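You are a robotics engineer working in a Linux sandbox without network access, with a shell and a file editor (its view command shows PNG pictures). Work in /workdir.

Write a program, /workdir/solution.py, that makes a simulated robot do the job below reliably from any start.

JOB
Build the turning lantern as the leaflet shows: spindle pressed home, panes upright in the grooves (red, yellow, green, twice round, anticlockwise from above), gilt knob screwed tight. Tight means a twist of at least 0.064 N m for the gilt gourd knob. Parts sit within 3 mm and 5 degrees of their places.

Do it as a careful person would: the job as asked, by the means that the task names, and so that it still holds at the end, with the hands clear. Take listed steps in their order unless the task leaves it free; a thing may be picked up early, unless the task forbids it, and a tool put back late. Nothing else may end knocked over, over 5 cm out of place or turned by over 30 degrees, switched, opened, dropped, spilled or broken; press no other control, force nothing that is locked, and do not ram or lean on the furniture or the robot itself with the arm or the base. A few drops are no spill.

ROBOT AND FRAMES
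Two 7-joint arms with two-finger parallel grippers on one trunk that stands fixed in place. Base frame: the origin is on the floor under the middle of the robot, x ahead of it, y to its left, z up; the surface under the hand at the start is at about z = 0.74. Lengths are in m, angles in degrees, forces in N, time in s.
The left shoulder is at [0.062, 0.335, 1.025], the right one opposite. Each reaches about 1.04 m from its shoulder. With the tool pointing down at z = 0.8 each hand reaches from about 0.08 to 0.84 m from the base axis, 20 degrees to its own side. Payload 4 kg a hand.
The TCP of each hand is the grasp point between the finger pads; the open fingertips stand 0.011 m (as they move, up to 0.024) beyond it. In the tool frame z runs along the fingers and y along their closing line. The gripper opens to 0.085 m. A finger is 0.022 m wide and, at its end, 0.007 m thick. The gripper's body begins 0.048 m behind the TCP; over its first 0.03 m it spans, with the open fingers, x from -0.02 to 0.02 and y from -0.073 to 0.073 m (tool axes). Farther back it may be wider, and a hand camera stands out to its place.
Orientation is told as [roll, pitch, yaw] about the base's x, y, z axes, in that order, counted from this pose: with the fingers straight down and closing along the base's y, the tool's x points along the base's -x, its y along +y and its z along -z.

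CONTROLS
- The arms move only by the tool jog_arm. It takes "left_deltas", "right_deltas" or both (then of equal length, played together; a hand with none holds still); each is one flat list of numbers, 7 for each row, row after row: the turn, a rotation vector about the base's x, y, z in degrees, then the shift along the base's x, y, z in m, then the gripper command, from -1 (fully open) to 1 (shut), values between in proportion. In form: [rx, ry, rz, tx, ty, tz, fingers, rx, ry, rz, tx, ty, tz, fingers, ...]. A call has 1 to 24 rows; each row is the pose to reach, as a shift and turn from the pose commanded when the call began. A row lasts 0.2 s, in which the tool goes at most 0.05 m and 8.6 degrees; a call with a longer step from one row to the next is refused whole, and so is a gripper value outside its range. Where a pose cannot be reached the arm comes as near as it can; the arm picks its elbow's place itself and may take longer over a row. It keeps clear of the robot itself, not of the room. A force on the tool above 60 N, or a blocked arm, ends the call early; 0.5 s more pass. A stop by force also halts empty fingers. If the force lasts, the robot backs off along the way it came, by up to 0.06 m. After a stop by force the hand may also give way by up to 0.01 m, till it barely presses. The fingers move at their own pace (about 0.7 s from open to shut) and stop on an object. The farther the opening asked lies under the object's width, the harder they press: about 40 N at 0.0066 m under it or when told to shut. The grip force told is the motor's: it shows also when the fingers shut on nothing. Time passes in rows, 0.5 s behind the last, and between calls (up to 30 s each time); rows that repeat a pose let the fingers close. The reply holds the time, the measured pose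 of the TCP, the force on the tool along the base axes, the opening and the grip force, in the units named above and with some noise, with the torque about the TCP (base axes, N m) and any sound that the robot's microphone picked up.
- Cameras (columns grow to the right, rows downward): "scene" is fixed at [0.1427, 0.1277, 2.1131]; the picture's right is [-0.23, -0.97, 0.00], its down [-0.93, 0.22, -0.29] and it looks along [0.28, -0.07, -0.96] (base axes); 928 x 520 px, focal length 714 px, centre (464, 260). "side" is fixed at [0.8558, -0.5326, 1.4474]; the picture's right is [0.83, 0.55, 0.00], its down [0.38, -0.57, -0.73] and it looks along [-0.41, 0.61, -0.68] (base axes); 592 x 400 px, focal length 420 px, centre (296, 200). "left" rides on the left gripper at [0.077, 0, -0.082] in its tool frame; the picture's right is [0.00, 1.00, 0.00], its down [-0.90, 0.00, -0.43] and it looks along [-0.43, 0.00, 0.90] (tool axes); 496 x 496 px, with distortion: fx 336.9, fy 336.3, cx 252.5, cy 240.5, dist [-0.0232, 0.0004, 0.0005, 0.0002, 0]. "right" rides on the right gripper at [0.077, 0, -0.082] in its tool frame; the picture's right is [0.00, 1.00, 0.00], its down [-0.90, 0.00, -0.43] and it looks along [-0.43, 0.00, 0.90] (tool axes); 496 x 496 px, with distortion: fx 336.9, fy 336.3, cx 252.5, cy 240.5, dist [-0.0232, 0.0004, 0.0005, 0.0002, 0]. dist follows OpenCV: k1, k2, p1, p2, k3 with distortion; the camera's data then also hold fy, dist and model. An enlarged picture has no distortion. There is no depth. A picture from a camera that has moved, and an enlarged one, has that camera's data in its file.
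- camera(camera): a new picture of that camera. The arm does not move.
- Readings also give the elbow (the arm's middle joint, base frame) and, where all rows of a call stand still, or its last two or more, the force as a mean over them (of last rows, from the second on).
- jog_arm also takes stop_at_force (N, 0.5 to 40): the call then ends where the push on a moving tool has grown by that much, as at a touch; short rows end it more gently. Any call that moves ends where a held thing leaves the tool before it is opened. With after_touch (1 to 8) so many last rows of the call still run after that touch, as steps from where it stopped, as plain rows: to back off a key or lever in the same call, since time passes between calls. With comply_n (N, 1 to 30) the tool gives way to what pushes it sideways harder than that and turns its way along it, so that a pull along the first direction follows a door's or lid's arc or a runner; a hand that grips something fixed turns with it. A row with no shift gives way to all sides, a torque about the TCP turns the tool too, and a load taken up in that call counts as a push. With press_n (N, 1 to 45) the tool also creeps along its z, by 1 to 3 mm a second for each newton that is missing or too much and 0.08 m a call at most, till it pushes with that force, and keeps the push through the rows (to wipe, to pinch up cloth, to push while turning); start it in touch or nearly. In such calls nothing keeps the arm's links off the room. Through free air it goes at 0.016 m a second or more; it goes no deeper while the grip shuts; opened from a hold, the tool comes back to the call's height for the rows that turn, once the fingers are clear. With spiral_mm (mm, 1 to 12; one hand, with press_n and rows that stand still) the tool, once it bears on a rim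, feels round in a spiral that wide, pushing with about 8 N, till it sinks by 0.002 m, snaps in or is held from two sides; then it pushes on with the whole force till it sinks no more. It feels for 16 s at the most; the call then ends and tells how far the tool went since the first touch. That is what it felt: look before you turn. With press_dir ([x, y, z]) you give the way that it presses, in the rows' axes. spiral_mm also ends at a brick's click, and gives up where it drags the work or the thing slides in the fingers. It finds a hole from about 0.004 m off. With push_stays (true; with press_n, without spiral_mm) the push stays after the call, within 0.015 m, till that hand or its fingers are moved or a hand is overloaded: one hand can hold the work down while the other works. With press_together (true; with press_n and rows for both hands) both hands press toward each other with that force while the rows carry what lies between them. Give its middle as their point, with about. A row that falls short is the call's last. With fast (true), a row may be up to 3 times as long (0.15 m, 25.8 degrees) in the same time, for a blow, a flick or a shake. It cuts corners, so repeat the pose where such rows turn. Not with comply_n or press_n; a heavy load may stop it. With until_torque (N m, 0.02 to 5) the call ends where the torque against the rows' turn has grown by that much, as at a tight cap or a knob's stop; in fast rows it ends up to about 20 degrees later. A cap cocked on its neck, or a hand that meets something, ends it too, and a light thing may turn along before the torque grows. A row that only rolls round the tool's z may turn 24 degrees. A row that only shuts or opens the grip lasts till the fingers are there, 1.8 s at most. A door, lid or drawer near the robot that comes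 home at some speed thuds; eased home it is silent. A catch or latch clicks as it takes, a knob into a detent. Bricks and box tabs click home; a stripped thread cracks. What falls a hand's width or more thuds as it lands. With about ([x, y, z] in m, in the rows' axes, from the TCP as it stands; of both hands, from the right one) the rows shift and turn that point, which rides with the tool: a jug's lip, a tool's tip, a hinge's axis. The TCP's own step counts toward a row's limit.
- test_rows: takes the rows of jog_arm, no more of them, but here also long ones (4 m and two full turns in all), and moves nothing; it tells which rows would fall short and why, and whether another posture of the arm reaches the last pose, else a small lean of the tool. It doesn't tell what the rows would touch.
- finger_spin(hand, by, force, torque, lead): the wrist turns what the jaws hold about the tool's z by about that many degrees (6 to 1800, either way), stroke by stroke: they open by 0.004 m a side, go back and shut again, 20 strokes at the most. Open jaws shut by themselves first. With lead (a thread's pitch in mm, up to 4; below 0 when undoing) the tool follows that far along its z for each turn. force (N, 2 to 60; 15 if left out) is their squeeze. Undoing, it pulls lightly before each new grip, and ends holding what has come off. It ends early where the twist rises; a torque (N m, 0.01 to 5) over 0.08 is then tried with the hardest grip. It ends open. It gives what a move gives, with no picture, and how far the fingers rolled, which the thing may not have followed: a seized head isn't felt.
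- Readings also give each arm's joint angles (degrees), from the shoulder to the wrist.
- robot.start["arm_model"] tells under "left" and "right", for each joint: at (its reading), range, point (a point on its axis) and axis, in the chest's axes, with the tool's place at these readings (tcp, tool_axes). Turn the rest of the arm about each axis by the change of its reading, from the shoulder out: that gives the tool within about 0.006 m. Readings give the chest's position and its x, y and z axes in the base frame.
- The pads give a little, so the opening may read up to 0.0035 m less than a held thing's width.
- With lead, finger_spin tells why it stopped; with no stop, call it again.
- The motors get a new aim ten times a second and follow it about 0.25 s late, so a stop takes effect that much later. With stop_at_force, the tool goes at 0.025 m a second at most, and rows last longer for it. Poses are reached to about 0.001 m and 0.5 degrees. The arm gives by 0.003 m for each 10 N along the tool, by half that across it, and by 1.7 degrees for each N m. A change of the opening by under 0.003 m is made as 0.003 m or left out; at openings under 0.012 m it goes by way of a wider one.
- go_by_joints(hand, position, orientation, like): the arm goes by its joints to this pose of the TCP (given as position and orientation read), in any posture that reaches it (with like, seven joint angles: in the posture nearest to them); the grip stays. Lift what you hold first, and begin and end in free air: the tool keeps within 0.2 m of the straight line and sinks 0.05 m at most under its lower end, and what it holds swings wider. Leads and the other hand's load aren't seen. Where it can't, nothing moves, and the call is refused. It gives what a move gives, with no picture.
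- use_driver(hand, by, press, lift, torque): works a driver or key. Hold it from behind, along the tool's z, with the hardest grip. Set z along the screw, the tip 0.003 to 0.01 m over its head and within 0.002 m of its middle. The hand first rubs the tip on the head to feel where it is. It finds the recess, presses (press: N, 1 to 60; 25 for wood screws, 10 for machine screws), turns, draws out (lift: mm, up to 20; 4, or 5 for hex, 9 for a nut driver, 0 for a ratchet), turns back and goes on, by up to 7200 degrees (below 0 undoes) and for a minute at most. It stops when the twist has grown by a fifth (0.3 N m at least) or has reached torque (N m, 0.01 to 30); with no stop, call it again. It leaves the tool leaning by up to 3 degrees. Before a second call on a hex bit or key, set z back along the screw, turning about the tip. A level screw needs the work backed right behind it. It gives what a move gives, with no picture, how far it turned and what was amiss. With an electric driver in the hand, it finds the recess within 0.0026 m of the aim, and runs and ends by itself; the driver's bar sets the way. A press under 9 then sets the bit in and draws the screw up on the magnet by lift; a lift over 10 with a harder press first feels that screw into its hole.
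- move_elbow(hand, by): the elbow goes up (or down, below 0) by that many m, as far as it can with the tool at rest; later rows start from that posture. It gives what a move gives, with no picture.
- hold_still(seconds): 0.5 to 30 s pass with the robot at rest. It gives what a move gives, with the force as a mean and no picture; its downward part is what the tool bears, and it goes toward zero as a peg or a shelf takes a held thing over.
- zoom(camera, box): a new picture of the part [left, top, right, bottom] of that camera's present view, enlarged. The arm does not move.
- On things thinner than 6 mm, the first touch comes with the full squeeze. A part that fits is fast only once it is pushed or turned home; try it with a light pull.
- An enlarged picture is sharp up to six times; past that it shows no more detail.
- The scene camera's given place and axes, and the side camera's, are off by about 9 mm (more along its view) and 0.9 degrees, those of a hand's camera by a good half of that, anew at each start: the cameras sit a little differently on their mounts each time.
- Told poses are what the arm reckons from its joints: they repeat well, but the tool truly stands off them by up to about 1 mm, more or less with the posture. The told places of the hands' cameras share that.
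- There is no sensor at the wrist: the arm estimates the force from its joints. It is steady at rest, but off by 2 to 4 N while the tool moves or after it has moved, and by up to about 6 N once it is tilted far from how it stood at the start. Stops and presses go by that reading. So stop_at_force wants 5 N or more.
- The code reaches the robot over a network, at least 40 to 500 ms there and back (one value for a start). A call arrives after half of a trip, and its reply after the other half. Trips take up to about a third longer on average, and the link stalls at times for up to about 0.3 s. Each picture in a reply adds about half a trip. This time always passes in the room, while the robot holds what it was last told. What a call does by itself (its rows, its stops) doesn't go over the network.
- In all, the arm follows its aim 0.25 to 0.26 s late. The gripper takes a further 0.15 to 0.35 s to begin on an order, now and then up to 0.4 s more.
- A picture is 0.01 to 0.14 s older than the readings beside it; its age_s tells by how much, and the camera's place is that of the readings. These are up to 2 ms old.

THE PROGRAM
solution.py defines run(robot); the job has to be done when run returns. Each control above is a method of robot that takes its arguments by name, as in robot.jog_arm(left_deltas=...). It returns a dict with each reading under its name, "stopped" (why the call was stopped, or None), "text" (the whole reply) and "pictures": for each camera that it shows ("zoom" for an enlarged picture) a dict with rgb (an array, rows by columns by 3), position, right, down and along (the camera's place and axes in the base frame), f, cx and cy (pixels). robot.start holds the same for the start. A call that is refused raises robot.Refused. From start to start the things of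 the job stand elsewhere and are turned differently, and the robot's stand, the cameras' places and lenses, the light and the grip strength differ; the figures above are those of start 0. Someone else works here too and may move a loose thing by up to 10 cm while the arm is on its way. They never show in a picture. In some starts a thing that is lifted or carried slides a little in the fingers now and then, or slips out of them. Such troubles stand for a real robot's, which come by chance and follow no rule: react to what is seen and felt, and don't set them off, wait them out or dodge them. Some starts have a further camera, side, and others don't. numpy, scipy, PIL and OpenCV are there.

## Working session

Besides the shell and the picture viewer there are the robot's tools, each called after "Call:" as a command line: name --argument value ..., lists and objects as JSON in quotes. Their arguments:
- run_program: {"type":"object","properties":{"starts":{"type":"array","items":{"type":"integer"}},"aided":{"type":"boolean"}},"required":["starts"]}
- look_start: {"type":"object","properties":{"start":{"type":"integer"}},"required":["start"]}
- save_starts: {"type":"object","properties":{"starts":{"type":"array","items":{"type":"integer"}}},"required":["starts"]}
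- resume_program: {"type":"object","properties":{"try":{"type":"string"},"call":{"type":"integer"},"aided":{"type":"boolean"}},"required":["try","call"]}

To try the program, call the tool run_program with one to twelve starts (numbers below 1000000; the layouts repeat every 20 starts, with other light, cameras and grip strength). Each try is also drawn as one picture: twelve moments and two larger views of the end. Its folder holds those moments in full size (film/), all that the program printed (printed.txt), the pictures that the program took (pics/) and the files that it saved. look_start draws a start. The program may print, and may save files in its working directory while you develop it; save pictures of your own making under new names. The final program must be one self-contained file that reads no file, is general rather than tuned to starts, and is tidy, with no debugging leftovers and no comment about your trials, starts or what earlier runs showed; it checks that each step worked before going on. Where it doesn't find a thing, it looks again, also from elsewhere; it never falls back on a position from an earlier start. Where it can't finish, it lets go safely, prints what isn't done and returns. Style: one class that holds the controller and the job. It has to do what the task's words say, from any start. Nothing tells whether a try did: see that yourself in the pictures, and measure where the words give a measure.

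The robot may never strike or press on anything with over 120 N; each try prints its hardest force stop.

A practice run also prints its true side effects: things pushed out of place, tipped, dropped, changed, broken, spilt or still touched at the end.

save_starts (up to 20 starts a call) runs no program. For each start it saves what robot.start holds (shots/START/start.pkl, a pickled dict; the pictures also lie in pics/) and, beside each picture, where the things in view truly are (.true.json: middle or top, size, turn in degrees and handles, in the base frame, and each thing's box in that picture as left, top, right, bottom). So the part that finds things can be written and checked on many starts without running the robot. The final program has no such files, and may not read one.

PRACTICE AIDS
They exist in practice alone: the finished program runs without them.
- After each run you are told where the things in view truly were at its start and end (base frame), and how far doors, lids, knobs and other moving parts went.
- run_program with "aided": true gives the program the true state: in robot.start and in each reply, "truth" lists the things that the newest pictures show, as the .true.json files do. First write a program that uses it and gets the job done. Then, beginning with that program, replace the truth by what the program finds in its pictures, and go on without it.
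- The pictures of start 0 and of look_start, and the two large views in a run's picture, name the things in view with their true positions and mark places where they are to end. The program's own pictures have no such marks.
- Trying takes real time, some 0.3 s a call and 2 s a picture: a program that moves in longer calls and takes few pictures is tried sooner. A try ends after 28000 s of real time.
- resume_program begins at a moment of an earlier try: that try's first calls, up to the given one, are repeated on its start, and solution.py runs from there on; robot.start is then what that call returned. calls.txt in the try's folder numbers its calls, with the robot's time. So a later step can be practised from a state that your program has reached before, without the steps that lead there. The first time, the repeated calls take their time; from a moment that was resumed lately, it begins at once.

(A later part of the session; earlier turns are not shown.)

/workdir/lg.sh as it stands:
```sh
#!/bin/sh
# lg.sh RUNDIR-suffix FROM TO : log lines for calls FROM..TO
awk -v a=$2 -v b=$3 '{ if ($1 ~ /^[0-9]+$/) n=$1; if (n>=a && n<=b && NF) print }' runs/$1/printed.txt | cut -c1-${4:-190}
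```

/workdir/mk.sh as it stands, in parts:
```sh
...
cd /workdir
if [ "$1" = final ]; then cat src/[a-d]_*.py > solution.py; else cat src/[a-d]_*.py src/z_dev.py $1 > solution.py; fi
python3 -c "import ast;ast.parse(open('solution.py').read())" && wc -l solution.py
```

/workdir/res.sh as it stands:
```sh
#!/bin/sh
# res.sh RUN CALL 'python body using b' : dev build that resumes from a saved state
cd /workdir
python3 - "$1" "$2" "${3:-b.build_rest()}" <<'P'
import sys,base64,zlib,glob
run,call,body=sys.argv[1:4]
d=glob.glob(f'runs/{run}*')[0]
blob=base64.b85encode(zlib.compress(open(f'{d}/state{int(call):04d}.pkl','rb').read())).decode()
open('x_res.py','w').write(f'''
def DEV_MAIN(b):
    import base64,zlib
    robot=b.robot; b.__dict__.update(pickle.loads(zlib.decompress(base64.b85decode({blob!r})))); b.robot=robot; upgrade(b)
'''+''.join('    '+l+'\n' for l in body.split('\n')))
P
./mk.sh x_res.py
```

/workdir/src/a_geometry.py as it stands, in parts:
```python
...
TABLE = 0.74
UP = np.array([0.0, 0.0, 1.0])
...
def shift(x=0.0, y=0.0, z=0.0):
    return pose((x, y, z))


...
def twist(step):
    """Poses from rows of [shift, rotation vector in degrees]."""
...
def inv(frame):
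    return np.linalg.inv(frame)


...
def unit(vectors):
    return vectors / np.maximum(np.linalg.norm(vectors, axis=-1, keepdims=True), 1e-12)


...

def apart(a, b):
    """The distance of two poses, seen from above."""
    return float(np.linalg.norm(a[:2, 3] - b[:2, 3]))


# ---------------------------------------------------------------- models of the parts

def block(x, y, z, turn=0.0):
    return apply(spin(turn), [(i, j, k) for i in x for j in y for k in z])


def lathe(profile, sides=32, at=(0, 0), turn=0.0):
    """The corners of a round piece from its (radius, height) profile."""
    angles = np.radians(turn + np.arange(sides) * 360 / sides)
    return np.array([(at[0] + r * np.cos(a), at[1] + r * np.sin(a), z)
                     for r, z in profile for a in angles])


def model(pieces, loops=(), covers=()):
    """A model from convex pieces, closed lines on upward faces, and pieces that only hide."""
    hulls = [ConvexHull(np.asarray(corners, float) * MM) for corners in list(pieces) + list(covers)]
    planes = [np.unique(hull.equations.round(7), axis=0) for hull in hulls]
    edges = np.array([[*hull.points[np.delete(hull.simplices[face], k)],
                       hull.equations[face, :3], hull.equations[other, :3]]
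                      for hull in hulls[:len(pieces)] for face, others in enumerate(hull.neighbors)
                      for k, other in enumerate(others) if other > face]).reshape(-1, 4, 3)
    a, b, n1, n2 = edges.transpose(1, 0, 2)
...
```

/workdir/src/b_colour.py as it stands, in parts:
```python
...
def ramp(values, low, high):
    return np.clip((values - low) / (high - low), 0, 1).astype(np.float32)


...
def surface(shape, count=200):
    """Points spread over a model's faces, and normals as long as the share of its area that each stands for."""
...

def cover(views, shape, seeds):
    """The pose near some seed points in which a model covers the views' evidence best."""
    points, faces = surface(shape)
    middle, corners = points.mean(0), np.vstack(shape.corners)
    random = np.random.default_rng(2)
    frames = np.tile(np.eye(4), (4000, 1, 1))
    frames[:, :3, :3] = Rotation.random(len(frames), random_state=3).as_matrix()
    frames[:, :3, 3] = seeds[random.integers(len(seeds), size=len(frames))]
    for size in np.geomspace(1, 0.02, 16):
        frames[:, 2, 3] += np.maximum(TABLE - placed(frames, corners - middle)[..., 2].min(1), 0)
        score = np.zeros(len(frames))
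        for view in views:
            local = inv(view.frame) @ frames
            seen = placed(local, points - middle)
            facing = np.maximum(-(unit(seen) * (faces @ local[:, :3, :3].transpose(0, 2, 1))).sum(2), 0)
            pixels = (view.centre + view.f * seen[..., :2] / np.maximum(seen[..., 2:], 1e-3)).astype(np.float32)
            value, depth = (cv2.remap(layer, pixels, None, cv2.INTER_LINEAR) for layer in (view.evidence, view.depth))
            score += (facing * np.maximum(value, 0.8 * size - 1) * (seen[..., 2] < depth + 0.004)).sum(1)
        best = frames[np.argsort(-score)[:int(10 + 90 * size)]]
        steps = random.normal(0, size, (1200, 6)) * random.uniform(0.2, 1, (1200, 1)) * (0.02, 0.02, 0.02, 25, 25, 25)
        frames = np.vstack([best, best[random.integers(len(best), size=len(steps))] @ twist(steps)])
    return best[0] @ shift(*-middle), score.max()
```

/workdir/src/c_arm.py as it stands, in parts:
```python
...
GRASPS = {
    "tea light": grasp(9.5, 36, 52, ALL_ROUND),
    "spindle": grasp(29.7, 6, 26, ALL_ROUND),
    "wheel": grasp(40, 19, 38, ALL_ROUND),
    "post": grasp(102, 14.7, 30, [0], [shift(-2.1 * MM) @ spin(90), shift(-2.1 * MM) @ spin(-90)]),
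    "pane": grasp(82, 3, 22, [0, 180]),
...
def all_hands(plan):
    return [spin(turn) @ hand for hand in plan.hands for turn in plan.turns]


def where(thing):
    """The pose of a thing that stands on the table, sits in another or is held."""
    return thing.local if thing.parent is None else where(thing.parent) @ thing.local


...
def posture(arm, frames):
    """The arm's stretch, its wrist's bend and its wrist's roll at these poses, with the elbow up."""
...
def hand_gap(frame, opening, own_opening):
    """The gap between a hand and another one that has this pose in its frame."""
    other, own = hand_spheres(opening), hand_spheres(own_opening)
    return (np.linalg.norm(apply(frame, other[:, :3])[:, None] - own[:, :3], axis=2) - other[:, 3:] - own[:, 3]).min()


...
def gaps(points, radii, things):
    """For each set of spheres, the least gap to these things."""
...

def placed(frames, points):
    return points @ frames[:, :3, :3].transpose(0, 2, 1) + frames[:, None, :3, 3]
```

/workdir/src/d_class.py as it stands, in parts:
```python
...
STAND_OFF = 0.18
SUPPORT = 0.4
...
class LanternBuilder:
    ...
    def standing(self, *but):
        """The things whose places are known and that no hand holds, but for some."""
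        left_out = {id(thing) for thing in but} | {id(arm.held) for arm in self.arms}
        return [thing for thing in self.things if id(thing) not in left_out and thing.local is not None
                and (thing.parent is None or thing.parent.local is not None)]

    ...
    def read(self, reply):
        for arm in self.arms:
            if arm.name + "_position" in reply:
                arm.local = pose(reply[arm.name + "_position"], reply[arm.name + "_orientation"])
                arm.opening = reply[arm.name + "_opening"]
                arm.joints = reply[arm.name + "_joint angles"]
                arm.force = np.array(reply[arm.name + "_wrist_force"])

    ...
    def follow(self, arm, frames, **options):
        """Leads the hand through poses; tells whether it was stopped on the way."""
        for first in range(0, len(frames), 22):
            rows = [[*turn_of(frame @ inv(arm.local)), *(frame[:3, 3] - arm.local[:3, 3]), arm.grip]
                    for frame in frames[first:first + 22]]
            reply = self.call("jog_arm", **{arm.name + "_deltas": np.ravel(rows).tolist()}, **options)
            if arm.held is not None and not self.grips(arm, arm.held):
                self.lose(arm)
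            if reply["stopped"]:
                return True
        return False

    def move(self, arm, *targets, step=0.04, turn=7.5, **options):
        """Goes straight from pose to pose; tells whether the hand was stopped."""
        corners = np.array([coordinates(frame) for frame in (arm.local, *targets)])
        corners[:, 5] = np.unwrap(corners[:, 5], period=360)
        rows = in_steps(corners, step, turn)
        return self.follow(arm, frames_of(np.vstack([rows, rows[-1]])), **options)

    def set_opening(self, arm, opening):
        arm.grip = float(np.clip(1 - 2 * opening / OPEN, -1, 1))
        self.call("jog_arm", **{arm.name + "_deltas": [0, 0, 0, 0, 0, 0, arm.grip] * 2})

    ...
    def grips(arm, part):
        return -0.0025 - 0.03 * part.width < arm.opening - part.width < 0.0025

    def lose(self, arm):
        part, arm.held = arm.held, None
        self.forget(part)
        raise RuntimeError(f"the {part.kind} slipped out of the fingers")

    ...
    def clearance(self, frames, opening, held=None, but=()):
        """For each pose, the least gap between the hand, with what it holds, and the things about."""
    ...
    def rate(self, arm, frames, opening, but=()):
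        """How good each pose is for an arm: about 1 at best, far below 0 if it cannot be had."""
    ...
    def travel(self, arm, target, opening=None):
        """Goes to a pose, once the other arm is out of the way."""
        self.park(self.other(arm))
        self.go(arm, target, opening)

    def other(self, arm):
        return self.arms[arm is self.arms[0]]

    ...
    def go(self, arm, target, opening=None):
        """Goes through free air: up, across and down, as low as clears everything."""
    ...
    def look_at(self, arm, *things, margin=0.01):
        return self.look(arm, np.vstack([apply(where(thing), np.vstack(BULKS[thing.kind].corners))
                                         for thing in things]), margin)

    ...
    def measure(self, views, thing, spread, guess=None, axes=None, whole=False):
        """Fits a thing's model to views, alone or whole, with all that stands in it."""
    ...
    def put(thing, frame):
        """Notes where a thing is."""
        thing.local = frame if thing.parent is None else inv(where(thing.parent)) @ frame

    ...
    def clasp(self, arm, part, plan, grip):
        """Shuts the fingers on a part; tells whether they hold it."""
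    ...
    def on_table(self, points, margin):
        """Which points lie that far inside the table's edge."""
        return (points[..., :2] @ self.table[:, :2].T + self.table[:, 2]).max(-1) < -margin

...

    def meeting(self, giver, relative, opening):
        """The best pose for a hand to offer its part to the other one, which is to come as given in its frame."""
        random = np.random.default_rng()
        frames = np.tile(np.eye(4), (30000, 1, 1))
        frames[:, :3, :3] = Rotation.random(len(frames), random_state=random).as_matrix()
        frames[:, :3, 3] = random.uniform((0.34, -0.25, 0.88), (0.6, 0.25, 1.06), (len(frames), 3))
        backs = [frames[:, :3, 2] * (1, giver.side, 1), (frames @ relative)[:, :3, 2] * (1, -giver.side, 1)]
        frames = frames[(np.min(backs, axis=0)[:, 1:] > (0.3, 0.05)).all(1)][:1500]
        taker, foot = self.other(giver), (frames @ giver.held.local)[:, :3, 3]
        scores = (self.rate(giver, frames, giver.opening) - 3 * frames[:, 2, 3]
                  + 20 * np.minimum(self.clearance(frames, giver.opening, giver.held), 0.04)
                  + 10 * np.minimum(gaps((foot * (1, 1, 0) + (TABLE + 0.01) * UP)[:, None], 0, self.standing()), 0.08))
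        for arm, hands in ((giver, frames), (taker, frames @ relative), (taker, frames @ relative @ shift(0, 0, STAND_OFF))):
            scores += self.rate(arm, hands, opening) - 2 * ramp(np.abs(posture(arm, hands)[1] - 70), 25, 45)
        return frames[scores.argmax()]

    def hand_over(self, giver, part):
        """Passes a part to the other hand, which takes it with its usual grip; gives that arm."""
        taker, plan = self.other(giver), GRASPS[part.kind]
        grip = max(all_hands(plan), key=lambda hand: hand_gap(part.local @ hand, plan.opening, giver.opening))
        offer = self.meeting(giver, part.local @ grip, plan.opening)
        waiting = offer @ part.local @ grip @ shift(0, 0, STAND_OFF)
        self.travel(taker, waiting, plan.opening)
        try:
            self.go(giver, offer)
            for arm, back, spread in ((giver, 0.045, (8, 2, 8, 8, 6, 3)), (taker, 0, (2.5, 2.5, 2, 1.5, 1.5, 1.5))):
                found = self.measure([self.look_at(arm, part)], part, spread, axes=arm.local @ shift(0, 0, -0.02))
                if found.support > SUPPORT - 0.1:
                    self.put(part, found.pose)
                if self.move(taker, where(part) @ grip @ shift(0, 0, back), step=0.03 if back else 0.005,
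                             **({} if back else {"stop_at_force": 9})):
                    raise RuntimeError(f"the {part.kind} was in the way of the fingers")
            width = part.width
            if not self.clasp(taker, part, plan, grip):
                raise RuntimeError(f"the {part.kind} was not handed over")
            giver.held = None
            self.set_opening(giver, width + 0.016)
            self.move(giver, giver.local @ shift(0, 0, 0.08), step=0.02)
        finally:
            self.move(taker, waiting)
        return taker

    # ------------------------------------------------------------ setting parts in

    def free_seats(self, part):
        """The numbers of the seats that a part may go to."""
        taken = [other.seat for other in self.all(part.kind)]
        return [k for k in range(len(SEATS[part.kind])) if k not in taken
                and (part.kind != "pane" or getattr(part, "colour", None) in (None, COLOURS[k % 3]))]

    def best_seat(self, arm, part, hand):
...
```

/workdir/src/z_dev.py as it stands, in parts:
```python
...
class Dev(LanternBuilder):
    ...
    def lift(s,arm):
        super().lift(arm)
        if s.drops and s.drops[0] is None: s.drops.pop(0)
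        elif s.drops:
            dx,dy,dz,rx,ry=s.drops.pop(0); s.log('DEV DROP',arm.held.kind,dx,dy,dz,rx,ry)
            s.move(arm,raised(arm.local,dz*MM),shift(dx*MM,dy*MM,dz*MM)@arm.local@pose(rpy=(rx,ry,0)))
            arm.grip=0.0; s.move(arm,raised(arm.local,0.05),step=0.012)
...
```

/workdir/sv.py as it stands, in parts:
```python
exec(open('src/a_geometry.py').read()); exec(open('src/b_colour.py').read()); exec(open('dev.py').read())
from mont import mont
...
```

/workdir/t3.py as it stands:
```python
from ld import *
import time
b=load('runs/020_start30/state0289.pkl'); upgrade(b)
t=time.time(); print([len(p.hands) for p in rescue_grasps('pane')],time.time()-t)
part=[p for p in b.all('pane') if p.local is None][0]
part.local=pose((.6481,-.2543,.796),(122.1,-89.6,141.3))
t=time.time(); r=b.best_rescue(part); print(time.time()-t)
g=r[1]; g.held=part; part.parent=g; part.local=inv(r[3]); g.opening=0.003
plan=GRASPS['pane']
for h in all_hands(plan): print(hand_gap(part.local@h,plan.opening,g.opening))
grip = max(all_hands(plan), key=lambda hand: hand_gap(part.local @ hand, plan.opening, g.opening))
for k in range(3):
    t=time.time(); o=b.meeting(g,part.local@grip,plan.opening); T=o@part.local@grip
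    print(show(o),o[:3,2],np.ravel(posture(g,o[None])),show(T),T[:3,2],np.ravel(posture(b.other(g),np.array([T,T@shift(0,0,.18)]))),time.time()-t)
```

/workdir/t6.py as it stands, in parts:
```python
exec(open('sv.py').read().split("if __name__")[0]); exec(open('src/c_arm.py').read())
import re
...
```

```bash
cd /workdir && ./lg.sh 023_start30 289 345 165; cd runs/023_start30; ls fit*.jpg | head -24 | tr '\n' ' '
```

```text
 290  634.6   jog r 5  [635.6 -266.2 1010.1|0.2 -0.1 69.3] w85.2 F [1.3, -0.5, 1.3] j3 24 j7 -107 
 291  634.6   fit#112 pane rack [649.4 -238.3 740.0|0.0 0.0 -3.9] step [3.9, -0.4, 0.0, 0.0, 0.0, -0.1] sup 0.60 n500 t0.4
 291  634.6   fit#113 pane rack [649.5 -238.3 740.0|0.0 0.0 -3.9] step [4.9, 0.5, 0.0, 0.0, 0.0, -1.9] sup 0.60 n500 t0.2
 292  637.7   jog r 4  [619.3 -330.7 990.4|-0.1 0.3 64.9] w85.2 F [0.9, -0.7, 0.5] j3 25 j7 -104 
 294  641.8   jog r 13  [693.7 -240.4 989.5|-0.2 0.0 146.9] w85.2 F [0.1, -1.4, 2.1] j3 7 j7 -38 
 296  646.2   jog r 15  [678.6 -164.4 990.4|0.1 0.0 -122.8] w85.2 F [0.4, -1.5, 1.1] j3 -8 j7 39 
 298  650.3   jog r 13  [617.2 -166.6 989.8|0.2 -0.3 -47.4] w85.2 F [0.1, -1.6, 0.8] j3 -24 j7 106 
 300  650.3   fit#114 pane [648.3 -254.2 796.0|82.7 -89.6 -179.3] step [-1.3, 0.1, 0.3, -0.1, 0.7, 0.1] sup 0.74 n1476 t0.5
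band 1.66
band 0.13
 300  650.3 FALLEN True pane red [654.5 -200.5 796.0|82.7 -89.6 -179.3]
 300  650.3 RESCUE 2.18 right w3.0  [34.0 0.0 20.0|-0.0 90.0 0.0] lean 0
 300  650.3 INSTALL pane
 300  650.3 RESCUE 2.18 right w3.0  [34.0 0.0 20.0|-0.0 90.0 0.0] lean 0
 301  657.2   jog r 13  [650.5 -234.4 863.7|0.2 0.1 -96.6] w18.0 F [0.6, -0.8, 0.3] j3 -12 j7 67 
 302  657.2   fit#115 pane [647.9 -254.1 796.7|113.0 -89.8 150.4] step [0.6, -0.4, -0.0, -0.0, -0.1, 0.2] sup 0.77 n500 t0.3
 303  659.2   jog r 2  [650.3 -234.2 859.1|0.2 0.1 -96.6] w18.0 F [0.2, -1.1, 1.2] j3 -12 j7 67 
 304  661.4   jog r 7 {'stop_at_force': 9} [650.2 -234.4 830.3|0.2 0.1 -96.6] w18.0 F [0.0, -1.4, 1.7] j3 -12 j7 67 
 305  663.2   jog r 2  [650.1 -234.4 830.2|0.2 0.1 -96.6] w2.9 F [0.1, -1.4, 1.8] j3 -12 j7 67 
 306  665.1   jog r 5  [650.2 -234.4 854.5|0.2 0.1 -96.6] w2.9 F [0.7, -0.8, 1.5] j3 -12 j7 67 
 307  672.4   jog r 22  [476.0 -386.1 1079.8|0.3 -0.2 104.3] w2.9 F [0.2, -1.0, 0.5] j3 23 j7 -61 
 308  674.0   jog r 4  [459.7 -400.1 1099.8|-0.3 0.1 90.1] w2.9 F [0.5, -1.1, 0.6] j3 26 j7 -73 
 309  677.0   jog l 11  [383.9 386.1 1020.0|-36.1 -48.0 -44.3] w22.3 F [-0.7, -1.4, 2.2] [-39, 30, 9, 101, -40, 98, -58] 
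 310  678.9   jog r 22  [447.9 -283.5 1100.0|0.7 -8.9 130.5] w0.0 F [-0.6, -2.0, 1.2] j3 16 j7 -46 STOP  row 6 (right hand): the held thing left the tool;
 310  678.9      {'heard': 'thud'}
 311  680.1   jog l 2  [384.1 386.1 1020.1|-36.0 -47.9 -44.4] w22.3 F [-0.9, -2.0, 1.7] [-39, 30, 9, 101, -40, 98, -58] 
 311  680.1      {'heard': 'thud'}
TROUBLE the pane slipped out of the fingers
 312  683.2   jog l 11  [460.2 400.0 1099.5|0.0 0.1 -90.0] w85.2 F [-2.4, -0.5, 0.0] j3 3 j7 -79 
 313  686.2   jog r 11  [639.1 -266.4 1010.0|0.2 0.2 69.5] w85.2 F [-0.2, -0.7, 0.6] j3 28 j7 -106 
 314  686.2   fit#116 pane rack [649.5 -238.1 740.0|0.0 0.0 -3.9] step [-0.0, 0.2, 0.0, 0.0, 0.0, 0.1] sup 0.59 n500 t0.4
 314  686.2   fit#117 pane rack [649.5 -238.1 740.0|0.0 0.0 -3.9] step [3.9, 1.6, 0.0, 0.0, 0.0, 2.1] sup 0.59 n500 t0.2
 315  690.1   jog r 8  [414.5 -312.0 989.5|0.0 -0.2 70.5] w85.2 F [0.1, -0.7, 0.3] j3 30 j7 -105 
 317  694.2   jog r 13  [477.4 -288.9 990.3|0.1 0.0 146.3] w85.2 F [-1.0, -0.8, 1.3] j3 16 j7 -33 
 319  698.4   jog r 14  [487.3 -219.2 990.0|0.0 0.0 -124.4] w85.2 F [-0.9, -0.8, 0.9] j3 -2 j7 40 
 321  702.5   jog r 13  [431.3 -200.9 990.0|-0.1 -0.1 -46.2] w85.2 F [0.4, 0.2, 1.2] j3 -19 j7 108 
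 323  702.5   fit#118 pane [411.0 -275.6 741.6|-89.9 0.6 -55.1] step [0.9, -0.1, -0.8, 0.2, -0.3, 0.2] sup 0.85 n1378 t0.5
band 0.03
band 1.55
 323  702.5 FALLEN True pane red [455.3 -244.7 741.8|-90.1 -0.6 124.9]
 323  702.5 RESCUE 1.39 right w63.6  [-0.0 -15.8 22.0|90.0 -90.0 0.0] lean 1
 323  702.5 INSTALL pane
 323  702.5 RESCUE 1.39 right w63.6  [-0.0 -15.8 22.0|90.0 -90.0 0.0] lean 1
 324  710.0   jog r 16  [481.2 -226.8 781.5|-0.8 0.5 -145.2] w75.1 F [0.5, -0.6, 2.4] j3 6 j7 29 
 325  710.0   fit#119 pane [498.7 -213.7 741.8|-90.0 -0.2 124.8] step [0.7, -0.0, 0.6, 0.2, 0.1, 0.4] sup 0.96 n500 t0.3
 326  712.2   jog r 2  [481.0 -225.9 777.0|-0.1 -0.3 -145.1] w75.1 F [-0.1, 0.0, 1.2] j3 7 j7 28 
 327  714.1   jog r 5 {'stop_at_force': 9} [479.9 -226.3 756.9|-0.2 -0.0 -145.1] w75.1 F [0.9, -1.6, 1.7] j3 6 j7 29 
 328  716.2   jog r 2  [480.4 -226.0 758.2|0.0 0.0 -145.1] w63.6 F [1.1, -1.9, 4.0] j3 6 j7 28 
 329  718.0   jog r 5  [480.7 -226.5 780.8|0.0 0.0 -145.1] w63.6 F [0.3, -1.1, 0.1] j3 6 j7 28 
 330  724.8   jog r 19  [459.9 -399.9 1100.6|0.0 0.3 89.8] w63.6 F [-0.4, -0.3, 1.0] j3 46 j7 -68 
 331  729.0   jog l 17  [426.6 15.4 1110.6|-66.5 -16.8 4.9] w21.6 F [1.4, -0.5, 1.0] [2, 10, -5, 122, -84, 61, -125] 
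 332  731.2   jog r 7  [473.2 -230.4 1024.1|-18.7 -22.4 102.2] w63.6 F [-0.3, 0.1, 0.7] [26, 9, 36, 110, -39, 58, -52] 
 333  731.2   fit#120 pane HELD [-22.1 0.0 -16.2|-89.9 0.0 -90.5] step [-0.1, -0.2, -0.3, 0.0, -0.1, -0.5] sup 0.90 n500 t0.4
 334  734.2   jog l 6  [452.4 -107.9 1059.9|-66.2 -17.2 4.4] w21.6 F [-0.9, -1.3, 1.3] [16, 23, -12, 116, -102, 44, -115] 
 335  734.2   fit#121 pane HELD [-0.6 1.3 -151.6|-0.1 0.1 0.2] step [-1.0, 0.8, -0.8, -0.0, 0.1, 0.0] sup 0.84 n500 t0.3
 336  738.0   jog l 11 {'stop_at_force': 9} [461.0 -148.6 1040.8|-66.2 -17.2 4.5] w21.6 F [1.1, 0.1, 1.0] [20, 28, -13, 112, -107, 40, -111] 
 337  739.9   jog l 2  [461.1 -148.2 1041.2|-66.3 -17.2 4.5] w2.9 F [0.2, 0.3, 2.3] [20, 28, -13, 112, -107, 40, -111] 
 338  741.5   jog r 2  [473.6 -230.5 1024.1|-18.6 -22.6 102.2] w79.7 F [-1.2, 0.3, 1.0] [26, 9, 36, 110, -39, 59, -52] 
 339  743.3   jog r 5  [454.5 -264.6 1094.0|-18.6 -22.6 102.2] w79.7 F [-0.2, 0.8, 0.6] [24, 3, 38, 102, -32, 70, -58] 
 340  745.3   jog l 6  [426.0 15.2 1111.0|-66.6 -17.0 4.5] w2.9 F [-1.2, -0.3, 1.4] [1, 11, -6, 121, -84, 61, -125] 
 341  747.6   jog r 7  [460.3 -400.2 1100.2|-0.1 -0.1 90.0] w85.2 F [-0.3, -0.7, 0.3] j3 45 j7 -68 
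 342  752.7   jog l 21  [599.7 0.7 1015.6|-0.0 -0.2 -93.8] w2.9 F [-3.2, -0.8, 1.3] j3 0 j7 -117 
 343  752.7   fit#122 base [532.9 5.1 740.0|0.0 0.0 116.1] step [0.4, 1.4, 0.0, 0.0, -0.0, 0.2] sup 0.72 n500 t0.5
 344  752.7   fit#123 post [600.7 38.0 756.0|-0.0 0.1 26.6] step [0.1, -0.0, -0.0, -0.2, 0.0, -0.1] sup 0.68 n693 t0.4
 344  752.7   fit#124 post [595.3 -37.1 756.0|-0.2 0.1 -34.2] step [0.3, 0.1, 0.0, -0.3, 0.1, -0.8] sup 0.67 n609 t0.3
 345  752.7   fit#125 pane HELD [-0.2 -0.0 -105.5|-0.1 -0.1 -0.0] step [-0.3, 0.1, 0.5, -0.1, -0.1, -0.0] sup 0.77 n1000 t0.5
 345  752.7   fit#126 pane HELD [-0.2 -0.0 -105.5|-0.1 -0.1 -0.0] step [-0.3, 0.2, 13.5, -0.1, -0.1, -0.0] sup 0.77 n1000 t0.4
fit112a.jpg fit113a.jpg fit114a.jpg fit114b.jpg fit114c.jpg fit114d.jpg fit114e.jpg fit115a.jpg fit116a.jpg fit117a.jpg fit118a.jpg fit118b.jpg fit118c.jpg fit118d.jpg fit118e.jpg fit119a.jpg fit120a.jpg fit121a.jpg fit122a.jpg fit123a.jpg fit123b.jpg fit124a.jpg fit124b.jpg fit125a.jpg 
```

View /workdir/runs/023_start30/film.png

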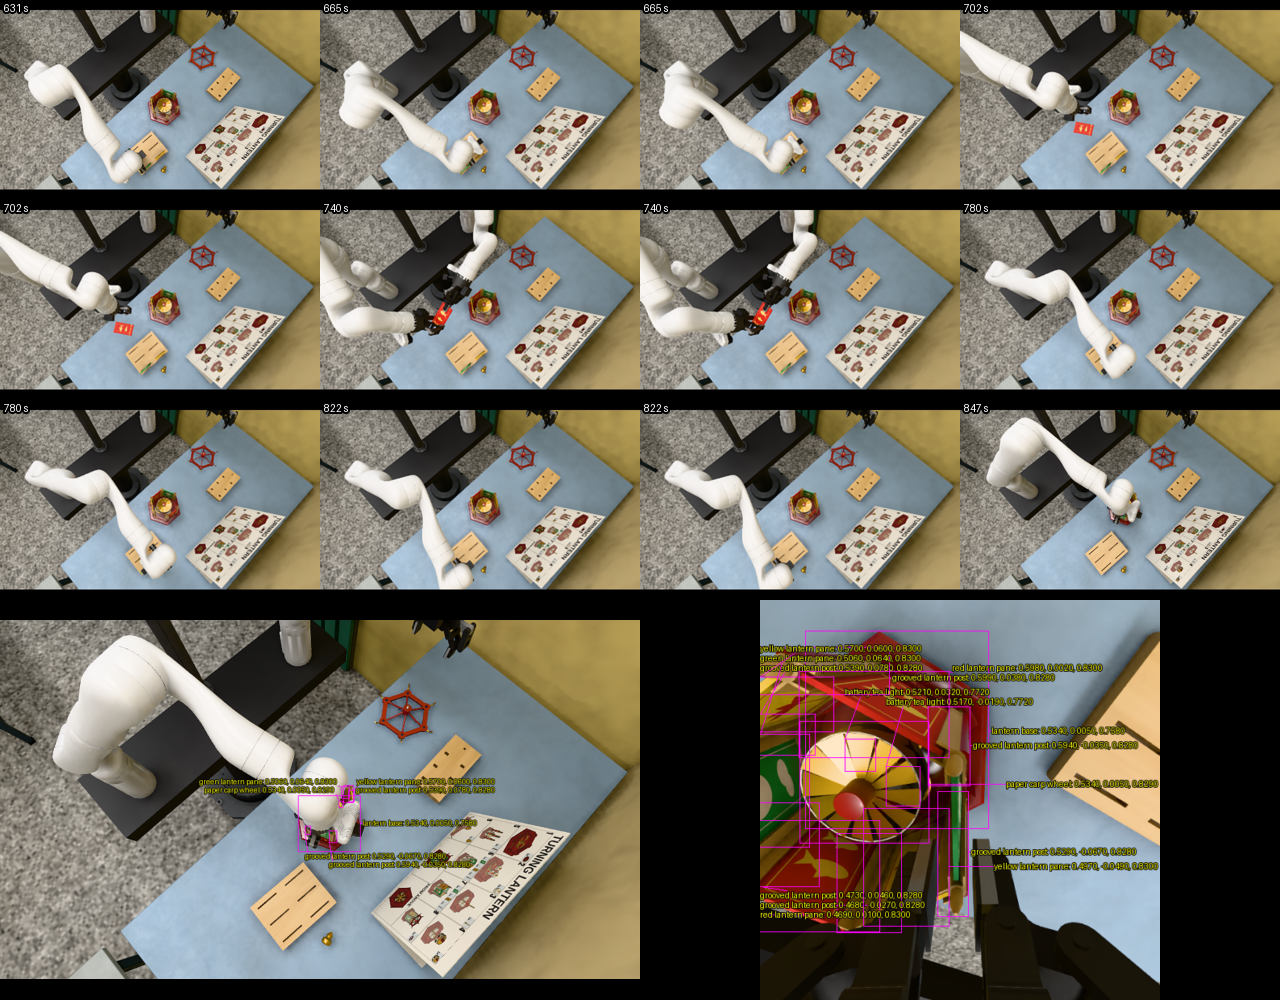

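```bash
cd /workdir && cat > ed.py <<'P'
def sub(path, pairs):
    s=open(path).read()
    for a,b in pairs:
        assert s.count(a)==1,(path,a,s.count(a))
        s=s.replace(a,b)
    open(path,'w').write(s)
def swap(path,start,end,new):
    s=open(path).read(); assert s.count(start)==1,(start,s.count(start))
    a=s.index(start); b=s.index(end,a) if end else len(s)
    open(path,'w').write(s[:a]+new+s[b:])
A,B,C,D,Z=('src/'+n for n in('a_geometry.py','b_colour.py','c_arm.py','d_class.py','z_dev.py'))
P
python3 - <<'P'
from ed import *
sub(A,[('''def apart(a, b):
    """The distance of two poses, seen from above."""
    return float(np.linalg.norm(a[:2, 3] - b[:2, 3]))
''','''def apart(a, b):
    """The distance of two poses, seen from above."""
    return float(np.linalg.norm(a[:2, 3] - b[:2, 3]))


def placed(frames, points):
    return points @ frames[:, :3, :3].transpose(0, 2, 1) + frames[:, None, :3, 3]


def scattered(places):
    """Poses at these places, turned anyhow."""
    frames = np.tile(np.eye(4), (len(places), 1, 1))
    frames[:, :3, :3], frames[:, :3, 3] = Rotation.random(len(places), 3).as_matrix(), places
    return frames


def evolve(frames, score, sizes, count):
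    """The best pose and its score, found by varying the best of some poses by ever smaller steps."""
    random = np.random.default_rng(2)
    for size in sizes:
        scores = score(frames, size)
        best = frames[np.argsort(-scores)[:int(10 + 90 * size)]]
        steps = random.normal(0, size, (count, 6)) * random.uniform(0.2, 1, (count, 1)) * (0.02, 0.02, 0.02, 25, 25, 25)
        frames = np.vstack([best, best[random.integers(len(best), size=count)] @ twist(steps)])
    return best[0], scores.max()
''')])
swap(C,'\n\ndef placed(',None,'')
swap(B,'def cover(',None,'''def cover(views, shape, seeds):
    """The pose near some seed points in which a model covers the views' evidence best, and how well."""
    points, faces = surface(shape)
    middle, corners = points.mean(0), np.vstack(shape.corners)

    def score(frames, size):
        frames[:, 2, 3] += np.maximum(TABLE - placed(frames, corners - middle)[..., 2].min(1), 0)
        total = np.zeros(len(frames))
        for view in views:
            local = inv(view.frame) @ frames
            seen = placed(local, points - middle)
            facing = np.maximum(-(unit(seen) * (faces @ local[:, :3, :3].transpose(0, 2, 1))).sum(2), 0)
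            pixels = (view.centre + view.f * seen[..., :2] / np.maximum(seen[..., 2:], 1e-3)).astype(np.float32)
            value, depth = (cv2.remap(layer, pixels, None, cv2.INTER_LINEAR) for layer in (view.evidence, view.depth))
            total += (facing * np.maximum(value, 0.8 * size - 1) * (seen[..., 2] < depth + 0.004)).sum(1)
        return total

    frame, share = evolve(scattered(np.resize(seeds, (4000, 3))), score, np.geomspace(1, 0.02, 16), 1200)
    return frame @ shift(*-middle), share
''')
swap(D,'    def meeting(','    # ------------------------------------------------------------ setting parts in','''    def meeting(self, giver, relative, opening):
        """The best pose for a hand to offer its part to the other one, which is to come as given in its frame."""
        taker, middle = self.other(giver), giver.held.local @ shift(0, 0, 0.054)

        def score(frames, _):
            under = (frames @ middle)[:, :3, 3] * (1, 1, 0) + (TABLE + 0.01) * UP
            total = (20 * np.minimum(self.clearance(frames, giver.opening, giver.held), 0.04) - 5 * frames[:, 2, 3]
                     + 10 * np.minimum(gaps(under[:, None], 0, self.standing()), 0.08) + 2 * self.on_table(under, 0.12)
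                     - 9 * ramp(giver.side * under[:, 1], 0.0, -0.2))
            for arm, hands in ((giver, frames), (taker, frames @ relative), (taker, frames @ relative @ shift(0, 0, STAND_OFF))):
                total += (self.rate(arm, hands, opening) - 2 * ramp(np.abs(posture(arm, hands)[1] - 70), 20, 45)
                          - 9 * ramp(arm.side * hands[:, 1, 2], 0.5, -0.3) - 9 * ramp(hands[:, 2, 2], 0.15, -0.3))
            return total

        frames = scattered(np.random.default_rng().uniform((0.34, -0.25, 0.88), (0.62, 0.25, 1.04), (20000, 3)))
        apt = (giver.side * frames[:, 1, 2] > 0.3) & (taker.side * (frames @ relative)[:, 1, 2] > 0.3) & (frames[:, 2, 2] > 0)
        return evolve(frames[apt][:1000], score, (0.8, 0.6, 0.4, 0.2), 400)[0]

    def hand_over(self, giver, part):
        """Passes a part to the other hand, which takes it with its usual grip; gives that arm."""
        taker, plan, width = self.other(giver), GRASPS[part.kind], part.width
        grip = max(all_hands(plan), key=lambda hand: hand_gap(part.local @ hand, plan.opening, giver.opening))
        self.travel(giver, self.meeting(giver, part.local @ grip, plan.opening))
        waiting = where(part) @ grip @ shift(0, 0, STAND_OFF)
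        self.go(taker, waiting, plan.opening)
        self.sight_held(giver, part, (8, 2, 8, 8, 6, 3))
        if not self.move(taker, where(part) @ grip @ shift(0, 0, 0.045), step=0.03):
            self.sight_held(taker, part, (2.5, 2.5, 2, 1.5, 1.5, 1.5))
            if (not self.move(taker, where(part) @ grip, step=0.005, stop_at_force=9)
                    and self.clasp(taker, part, plan, grip)):
                giver.held = None
                self.set_opening(giver, width + 0.016)
                self.move(giver, giver.local @ shift(0, 0, 0.1), step=0.02)
                return taker
        self.move(taker, waiting)
        raise RuntimeError(f"the {part.kind} was not handed over")

    def sight_held(self, arm, part, spread):
        found = self.measure([self.look_at(arm, part)], part, spread, axes=arm.local @ shift(0, 0, -0.02))
        if found.support > SUPPORT - 0.1:
            self.put(part, found.pose)

''')
sub(D,[('''            if arm.held is not None and not self.grips(arm, arm.held):
                self.lose(arm)
''','''            for holder in self.arms:
                if holder.held is not None and not self.grips(holder, holder.held):
                    self.lose(holder)
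''')])
sub(Z,[('''        if s.drops and s.drops[0] is None: s.drops.pop(0)
        elif s.drops:''','''        if s.drops and not getattr(arm.held,'dropped',0):
            arm.held.dropped=1
            if s.drops[0] is None: return s.drops.pop(0)''')])
P
cat > dr.sh <<'E'
#!/bin/sh
# dr.sh RUN : short log of a rescue run
awk '{ if ($1 ~ /^[0-9]+$/) n=$1; if ($0 ~ /TROUBLE|SEATED|Error|DROP|FALLEN|RESCUE|STOP|press_n|^band|File /) print ($1 ~ /^[0-9]+$/ ? "" : n": ")$0 }' runs/$1/printed.txt | uniq | cut -c1-${2:-135}
E
chmod +x dr.sh; ./mk.sh; python3 t3.py;  ./res.sh 020_start35 200 "b.drops=[(8,5,40,0,4),(0,25,100,3,0),(-40,0,120,6,5),(5,-3,30,0,10),(60,-60,110,-5,3),(10,10,80,5,-5)]; b.complete('pane')"
```

```text
1960 solution.py
[116, 12, 12, 24] 0.031123876571655273
 289  632.8 RESCUE 2.07 right w3.0  [34.0 0.0 20.0|180.0 -90.0 0.0] lean 0
0.05892491340637207
0.05220940603242501
0.05220940603242501
[477.5 -239.9 905.3|-8.9 -50.0 77.5] [-0.316 -0.705  0.635] [  0.349  53.484 -23.16 ] [500.3 -162.0 949.6|7.4 -39.4 -114.1] [0.139 0.627 0.766] [ 0.591  0.618 57.126 77.56  76.648 81.034] 2.529792308807373
[476.1 -230.6 894.6|-9.2 -54.5 80.5] [-0.29  -0.766  0.573] [  0.354  57.868 -17.035] [494.2 -155.3 945.2|6.5 -35.0 -110.7] [0.096 0.573 0.814] [ 0.584  0.613 54.061 75.131 83.428 87.62 ] 2.680962085723877
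[505.2 -240.6 901.7|14.9 -49.1 83.9] [ 0.178 -0.754  0.632] [  0.522  78.96  -51.086] [505.1 -158.9 945.2|-12.5 -39.2 -76.7] [0.07  0.65  0.756] [  0.571   0.586  50.693  70.094 101.315 105.934] 2.558631181716919
1965 solution.py
```

Call:
resume_program --try "020_start35" --call 200

```text
start 35: the program ran to its end; ended at 1201 s after 417 calls; force stops 0; side effects: none; picture: runs/024_start35/film.png
truly, at the start (base frame, m): lantern base middle [0.458, -0.044, 0.758], turned -177.0 degrees; battery tea light middle [0.404, -0.217, 0.757], turned 12.0 degrees; battery tea light middle [0.523, -0.181, 0.757], turned -37.0 degrees; battery tea light middle [0.309, -0.096, 0.757], turned -15.0 degrees; paper carp wheel middle [0.296, -0.206, 0.768], turned -23.0 degrees; grooved lantern post middle [0.52, 0.305, 0.818], turned -69.0 degrees; grooved lantern post middle [0.54, 0.253, 0.818], turned -69.0 degrees; grooved lantern post middle [0.559, 0.202, 0.818], turned -69.0 degrees; grooved lantern post middle [0.577, 0.326, 0.818], turned -69.0 degrees; grooved lantern post middle [0.596, 0.274, 0.818], turned -69.0 degrees; grooved lantern post middle [0.615, 0.223, 0.818], turned -69.0 degrees; red lantern pane middle [0.482, -0.288, 0.798], turned -83.0 degrees; yellow lantern pane middle [0.494, -0.383, 0.798], turned -83.0 degrees; green lantern pane middle [0.537, -0.281, 0.798], turned -83.0 degrees; red lantern pane middle [0.549, -0.376, 0.798], turned -83.0 degrees; yellow lantern pane middle [0.591, -0.274, 0.798], turned -83.0 degrees
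truly, at the end (base frame, m): lantern base middle [0.458, -0.043, 0.758], turned -176.0 degrees; battery tea light middle [0.432, -0.029, 0.772], turned -31.0 degrees; battery tea light middle [0.484, -0.026, 0.772], turned -80.0 degrees; battery tea light middle [0.461, -0.074, 0.772], turned -73.0 degrees; paper carp wheel middle [0.459, -0.043, 0.829], turned 55.0 degrees; grooved lantern post middle [0.386, -0.048, 0.828], turned -176.0 degrees; grooved lantern post middle [0.499, -0.104, 0.828], turned -56.0 degrees; grooved lantern post middle [0.426, -0.108, 0.828], turned -117.0 degrees; grooved lantern post middle [0.491, 0.022, 0.828], turned 63.0 degrees; grooved lantern post middle [0.418, 0.018, 0.828], turned 123.0 degrees; grooved lantern post middle [0.531, -0.039, 0.828], turned 4.0 degrees; red lantern pane middle [0.455, 0.022, 0.83], turned -176.0 degrees; yellow lantern pane middle [0.4, -0.014, 0.83], turned -116.0 degrees; green lantern pane middle [0.513, -0.007, 0.83], turned -57.0 degrees; red lantern pane middle [0.462, -0.108, 0.83], turned 3.0 degrees; yellow lantern pane middle [0.517, -0.073, 0.83], turned -117.0 degrees
```

```bash
cd /workdir && ./dr.sh 024_start35 | head -120; wc -l src/*.py
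```

```text
 210  407.0 DEV DROP pane 8 5 40 0 4
212: TROUBLE the pane slipped out of the fingers
224: band 0.12
224: band 1.53
 224  426.0 FALLEN True pane red [496.4 -361.7 795.8|-178.7 89.9 99.7]
 224  426.0 RESCUE 2.00 right w3.0  [-34.0 0.0 20.0|-0.0 -90.0 0.0] lean 0
 252  485.7 SEATED pane 0
 259  500.1 DEV DROP pane 0 25 100 3 0
261: TROUBLE the pane slipped out of the fingers
 272  518.8 FALLEN False pane yellow [ 0.48623094 -0.35768685]
 282  540.5 FALLEN False pane yellow (0.35, -0.45)
 292  561.7 FALLEN False pane yellow (0.62, -0.45)
 302  580.8 FALLEN False pane yellow (0.35, -0.15)
312: band 0.07
312: band 0.90
 312  600.5 FALLEN True pane yellow [507.6 -365.7 807.1|20.3 -6.1 92.5]
 312  600.5 RESCUE 0.38 right w3.0  [-30.8 0.0 49.0|0.0 60.0 180.0] lean 68
 339  658.1 SEATED pane 1
 346  672.5 DEV DROP pane -40 0 120 6 5
348: TROUBLE the pane slipped out of the fingers
359: band 0.05
359: band 0.79
 359  690.2 FALLEN True pane green [449.6 -455.0 741.1|-89.7 0.7 -137.6]
 359  690.2 RESCUE 0.72 right w63.6  [-0.0 -15.8 22.0|90.0 90.0 0.0] lean 1
 368  713.7   jog r 6  [338.9 -230.3 906.0|-53.4 49.1 -118.0] w55.9 F [-1.5, -1.8, -0.9] [-47, 59, -46, 104, -12, 74, 97] STOP  row 4 (
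368: TROUBLE the pane slipped out of the fingers
381: band 0.07
381: band 0.88
 381  735.9 FALLEN True pane green [325.6 -141.3 741.4|-89.8 -0.6 -96.3]
 381  735.9 RESCUE 1.48 left w63.6  [-0.0 -15.8 22.0|90.0 90.0 0.0] lean 1
 412  805.9 SEATED pane 5
 418  817.1 DEV DROP pane 5 -3 30 0 10
420: TROUBLE the pane slipped out of the fingers
432: band 0.11
432: band 2.09
 432  836.3 FALLEN True pane red [576.2 -531.8 771.5|116.7 -89.7 -18.7]
 432  836.3 RESCUE 2.48 right w3.0  [34.0 0.0 20.0|180.0 -90.0 0.0] lean 0
 460  893.2 SEATED pane 3
 467  908.1 DEV DROP pane 60 -60 110 -5 3
469: TROUBLE the pane slipped out of the fingers
 480  926.3 FALLEN False pane yellow [ 0.66074078 -0.33614232]
 485  939.9 FALLEN False pane yellow (0.35, -0.45)
494: band 1.22
494: band 0.04
 494  953.2 FALLEN True pane yellow [694.3 -497.6 741.6|-89.7 -0.0 -172.0]
 494  953.2 RESCUE 1.47 right w63.6  [-0.0 -15.8 22.0|90.0 -90.0 0.0] lean 0
 522 1009.1 SEATED pane 4
 529 1023.6 DEV DROP pane 10 10 80 5 -5
531: TROUBLE the pane slipped out of the fingers
542: band 0.09
542: band 0.91
 542 1042.7 FALLEN True pane green [639.2 -253.6 740.8|-90.1 1.0 7.9]
 542 1042.7 RESCUE -10.08 right w63.6  [-0.0 -12.0 22.0|90.0 90.0 0.0] lean 1
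 544 1053.1   jog r 13 {'stop_at_force': 6} [640.5 -253.6 766.8|0.0 -0.1 -149.9] w19.6 F [1.3, -0.5, 0.8] j3 2 j7 24 STOP  row 13 (righ
 545 1055.5   jog r 9 {'press_n': 8} [657.5 -228.9 766.7|0.2 0.2 -150.0] w19.6 F [-0.4, -1.2, 8.6] j3 2 j7 21 
557: band 0.91
557: band 0.07
 557 1075.2 FALLEN True pane green [654.3 -228.8 740.6|-90.3 -0.3 8.0]
 557 1075.2 RESCUE -9.16 right w63.6  [-0.0 -12.0 22.0|90.0 90.0 0.0] lean 0
 559 1083.0   jog r 13 {'stop_at_force': 6} [654.5 -228.7 767.0|0.1 0.4 -60.0] w20.4 F [-0.8, -0.9, 0.6] j3 -13 j7 101 STOP  row 12 (ri
 560 1085.3   jog r 9 {'press_n': 8} [664.0 -254.8 766.6|0.5 0.3 -59.9] w20.4 F [0.3, 1.7, 9.0] j3 -14 j7 104 
573: band 0.90
573: band 0.06
 573 1107.9 FALLEN True pane green [663.0 -255.7 740.9|-90.0 -1.3 8.2]
 573 1107.9 RESCUE -9.19 right w63.6  [-0.0 -12.0 22.0|90.0 90.0 0.0] lean 1
 575 1115.8   jog r 13 {'stop_at_force': 6} [663.0 -256.0 766.8|-0.0 0.1 -60.2] w19.6 F [-0.8, 0.1, -1.1] j3 -8 j7 107 STOP  row 13 (ri
 576 1118.2   jog r 9 {'press_n': 8} [665.2 -283.9 766.4|0.4 0.1 -60.1] w19.6 F [0.2, 3.8, 8.9] j3 -9 j7 109 
589: band 0.90
589: band 0.06
 589 1140.8 FALLEN True pane green [665.2 -283.9 741.3|-90.0 -0.7 8.3]
 589 1140.8 RESCUE 0.62 right w63.6  [-0.0 -15.8 54.0|90.0 90.0 0.0] lean 1
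 617 1200.8 SEATED pane 2
   465 src/a_geometry.py
   254 src/b_colour.py
   150 src/c_arm.py
  1011 src/d_class.py
    80 src/z_dev.py
  1960 total
```

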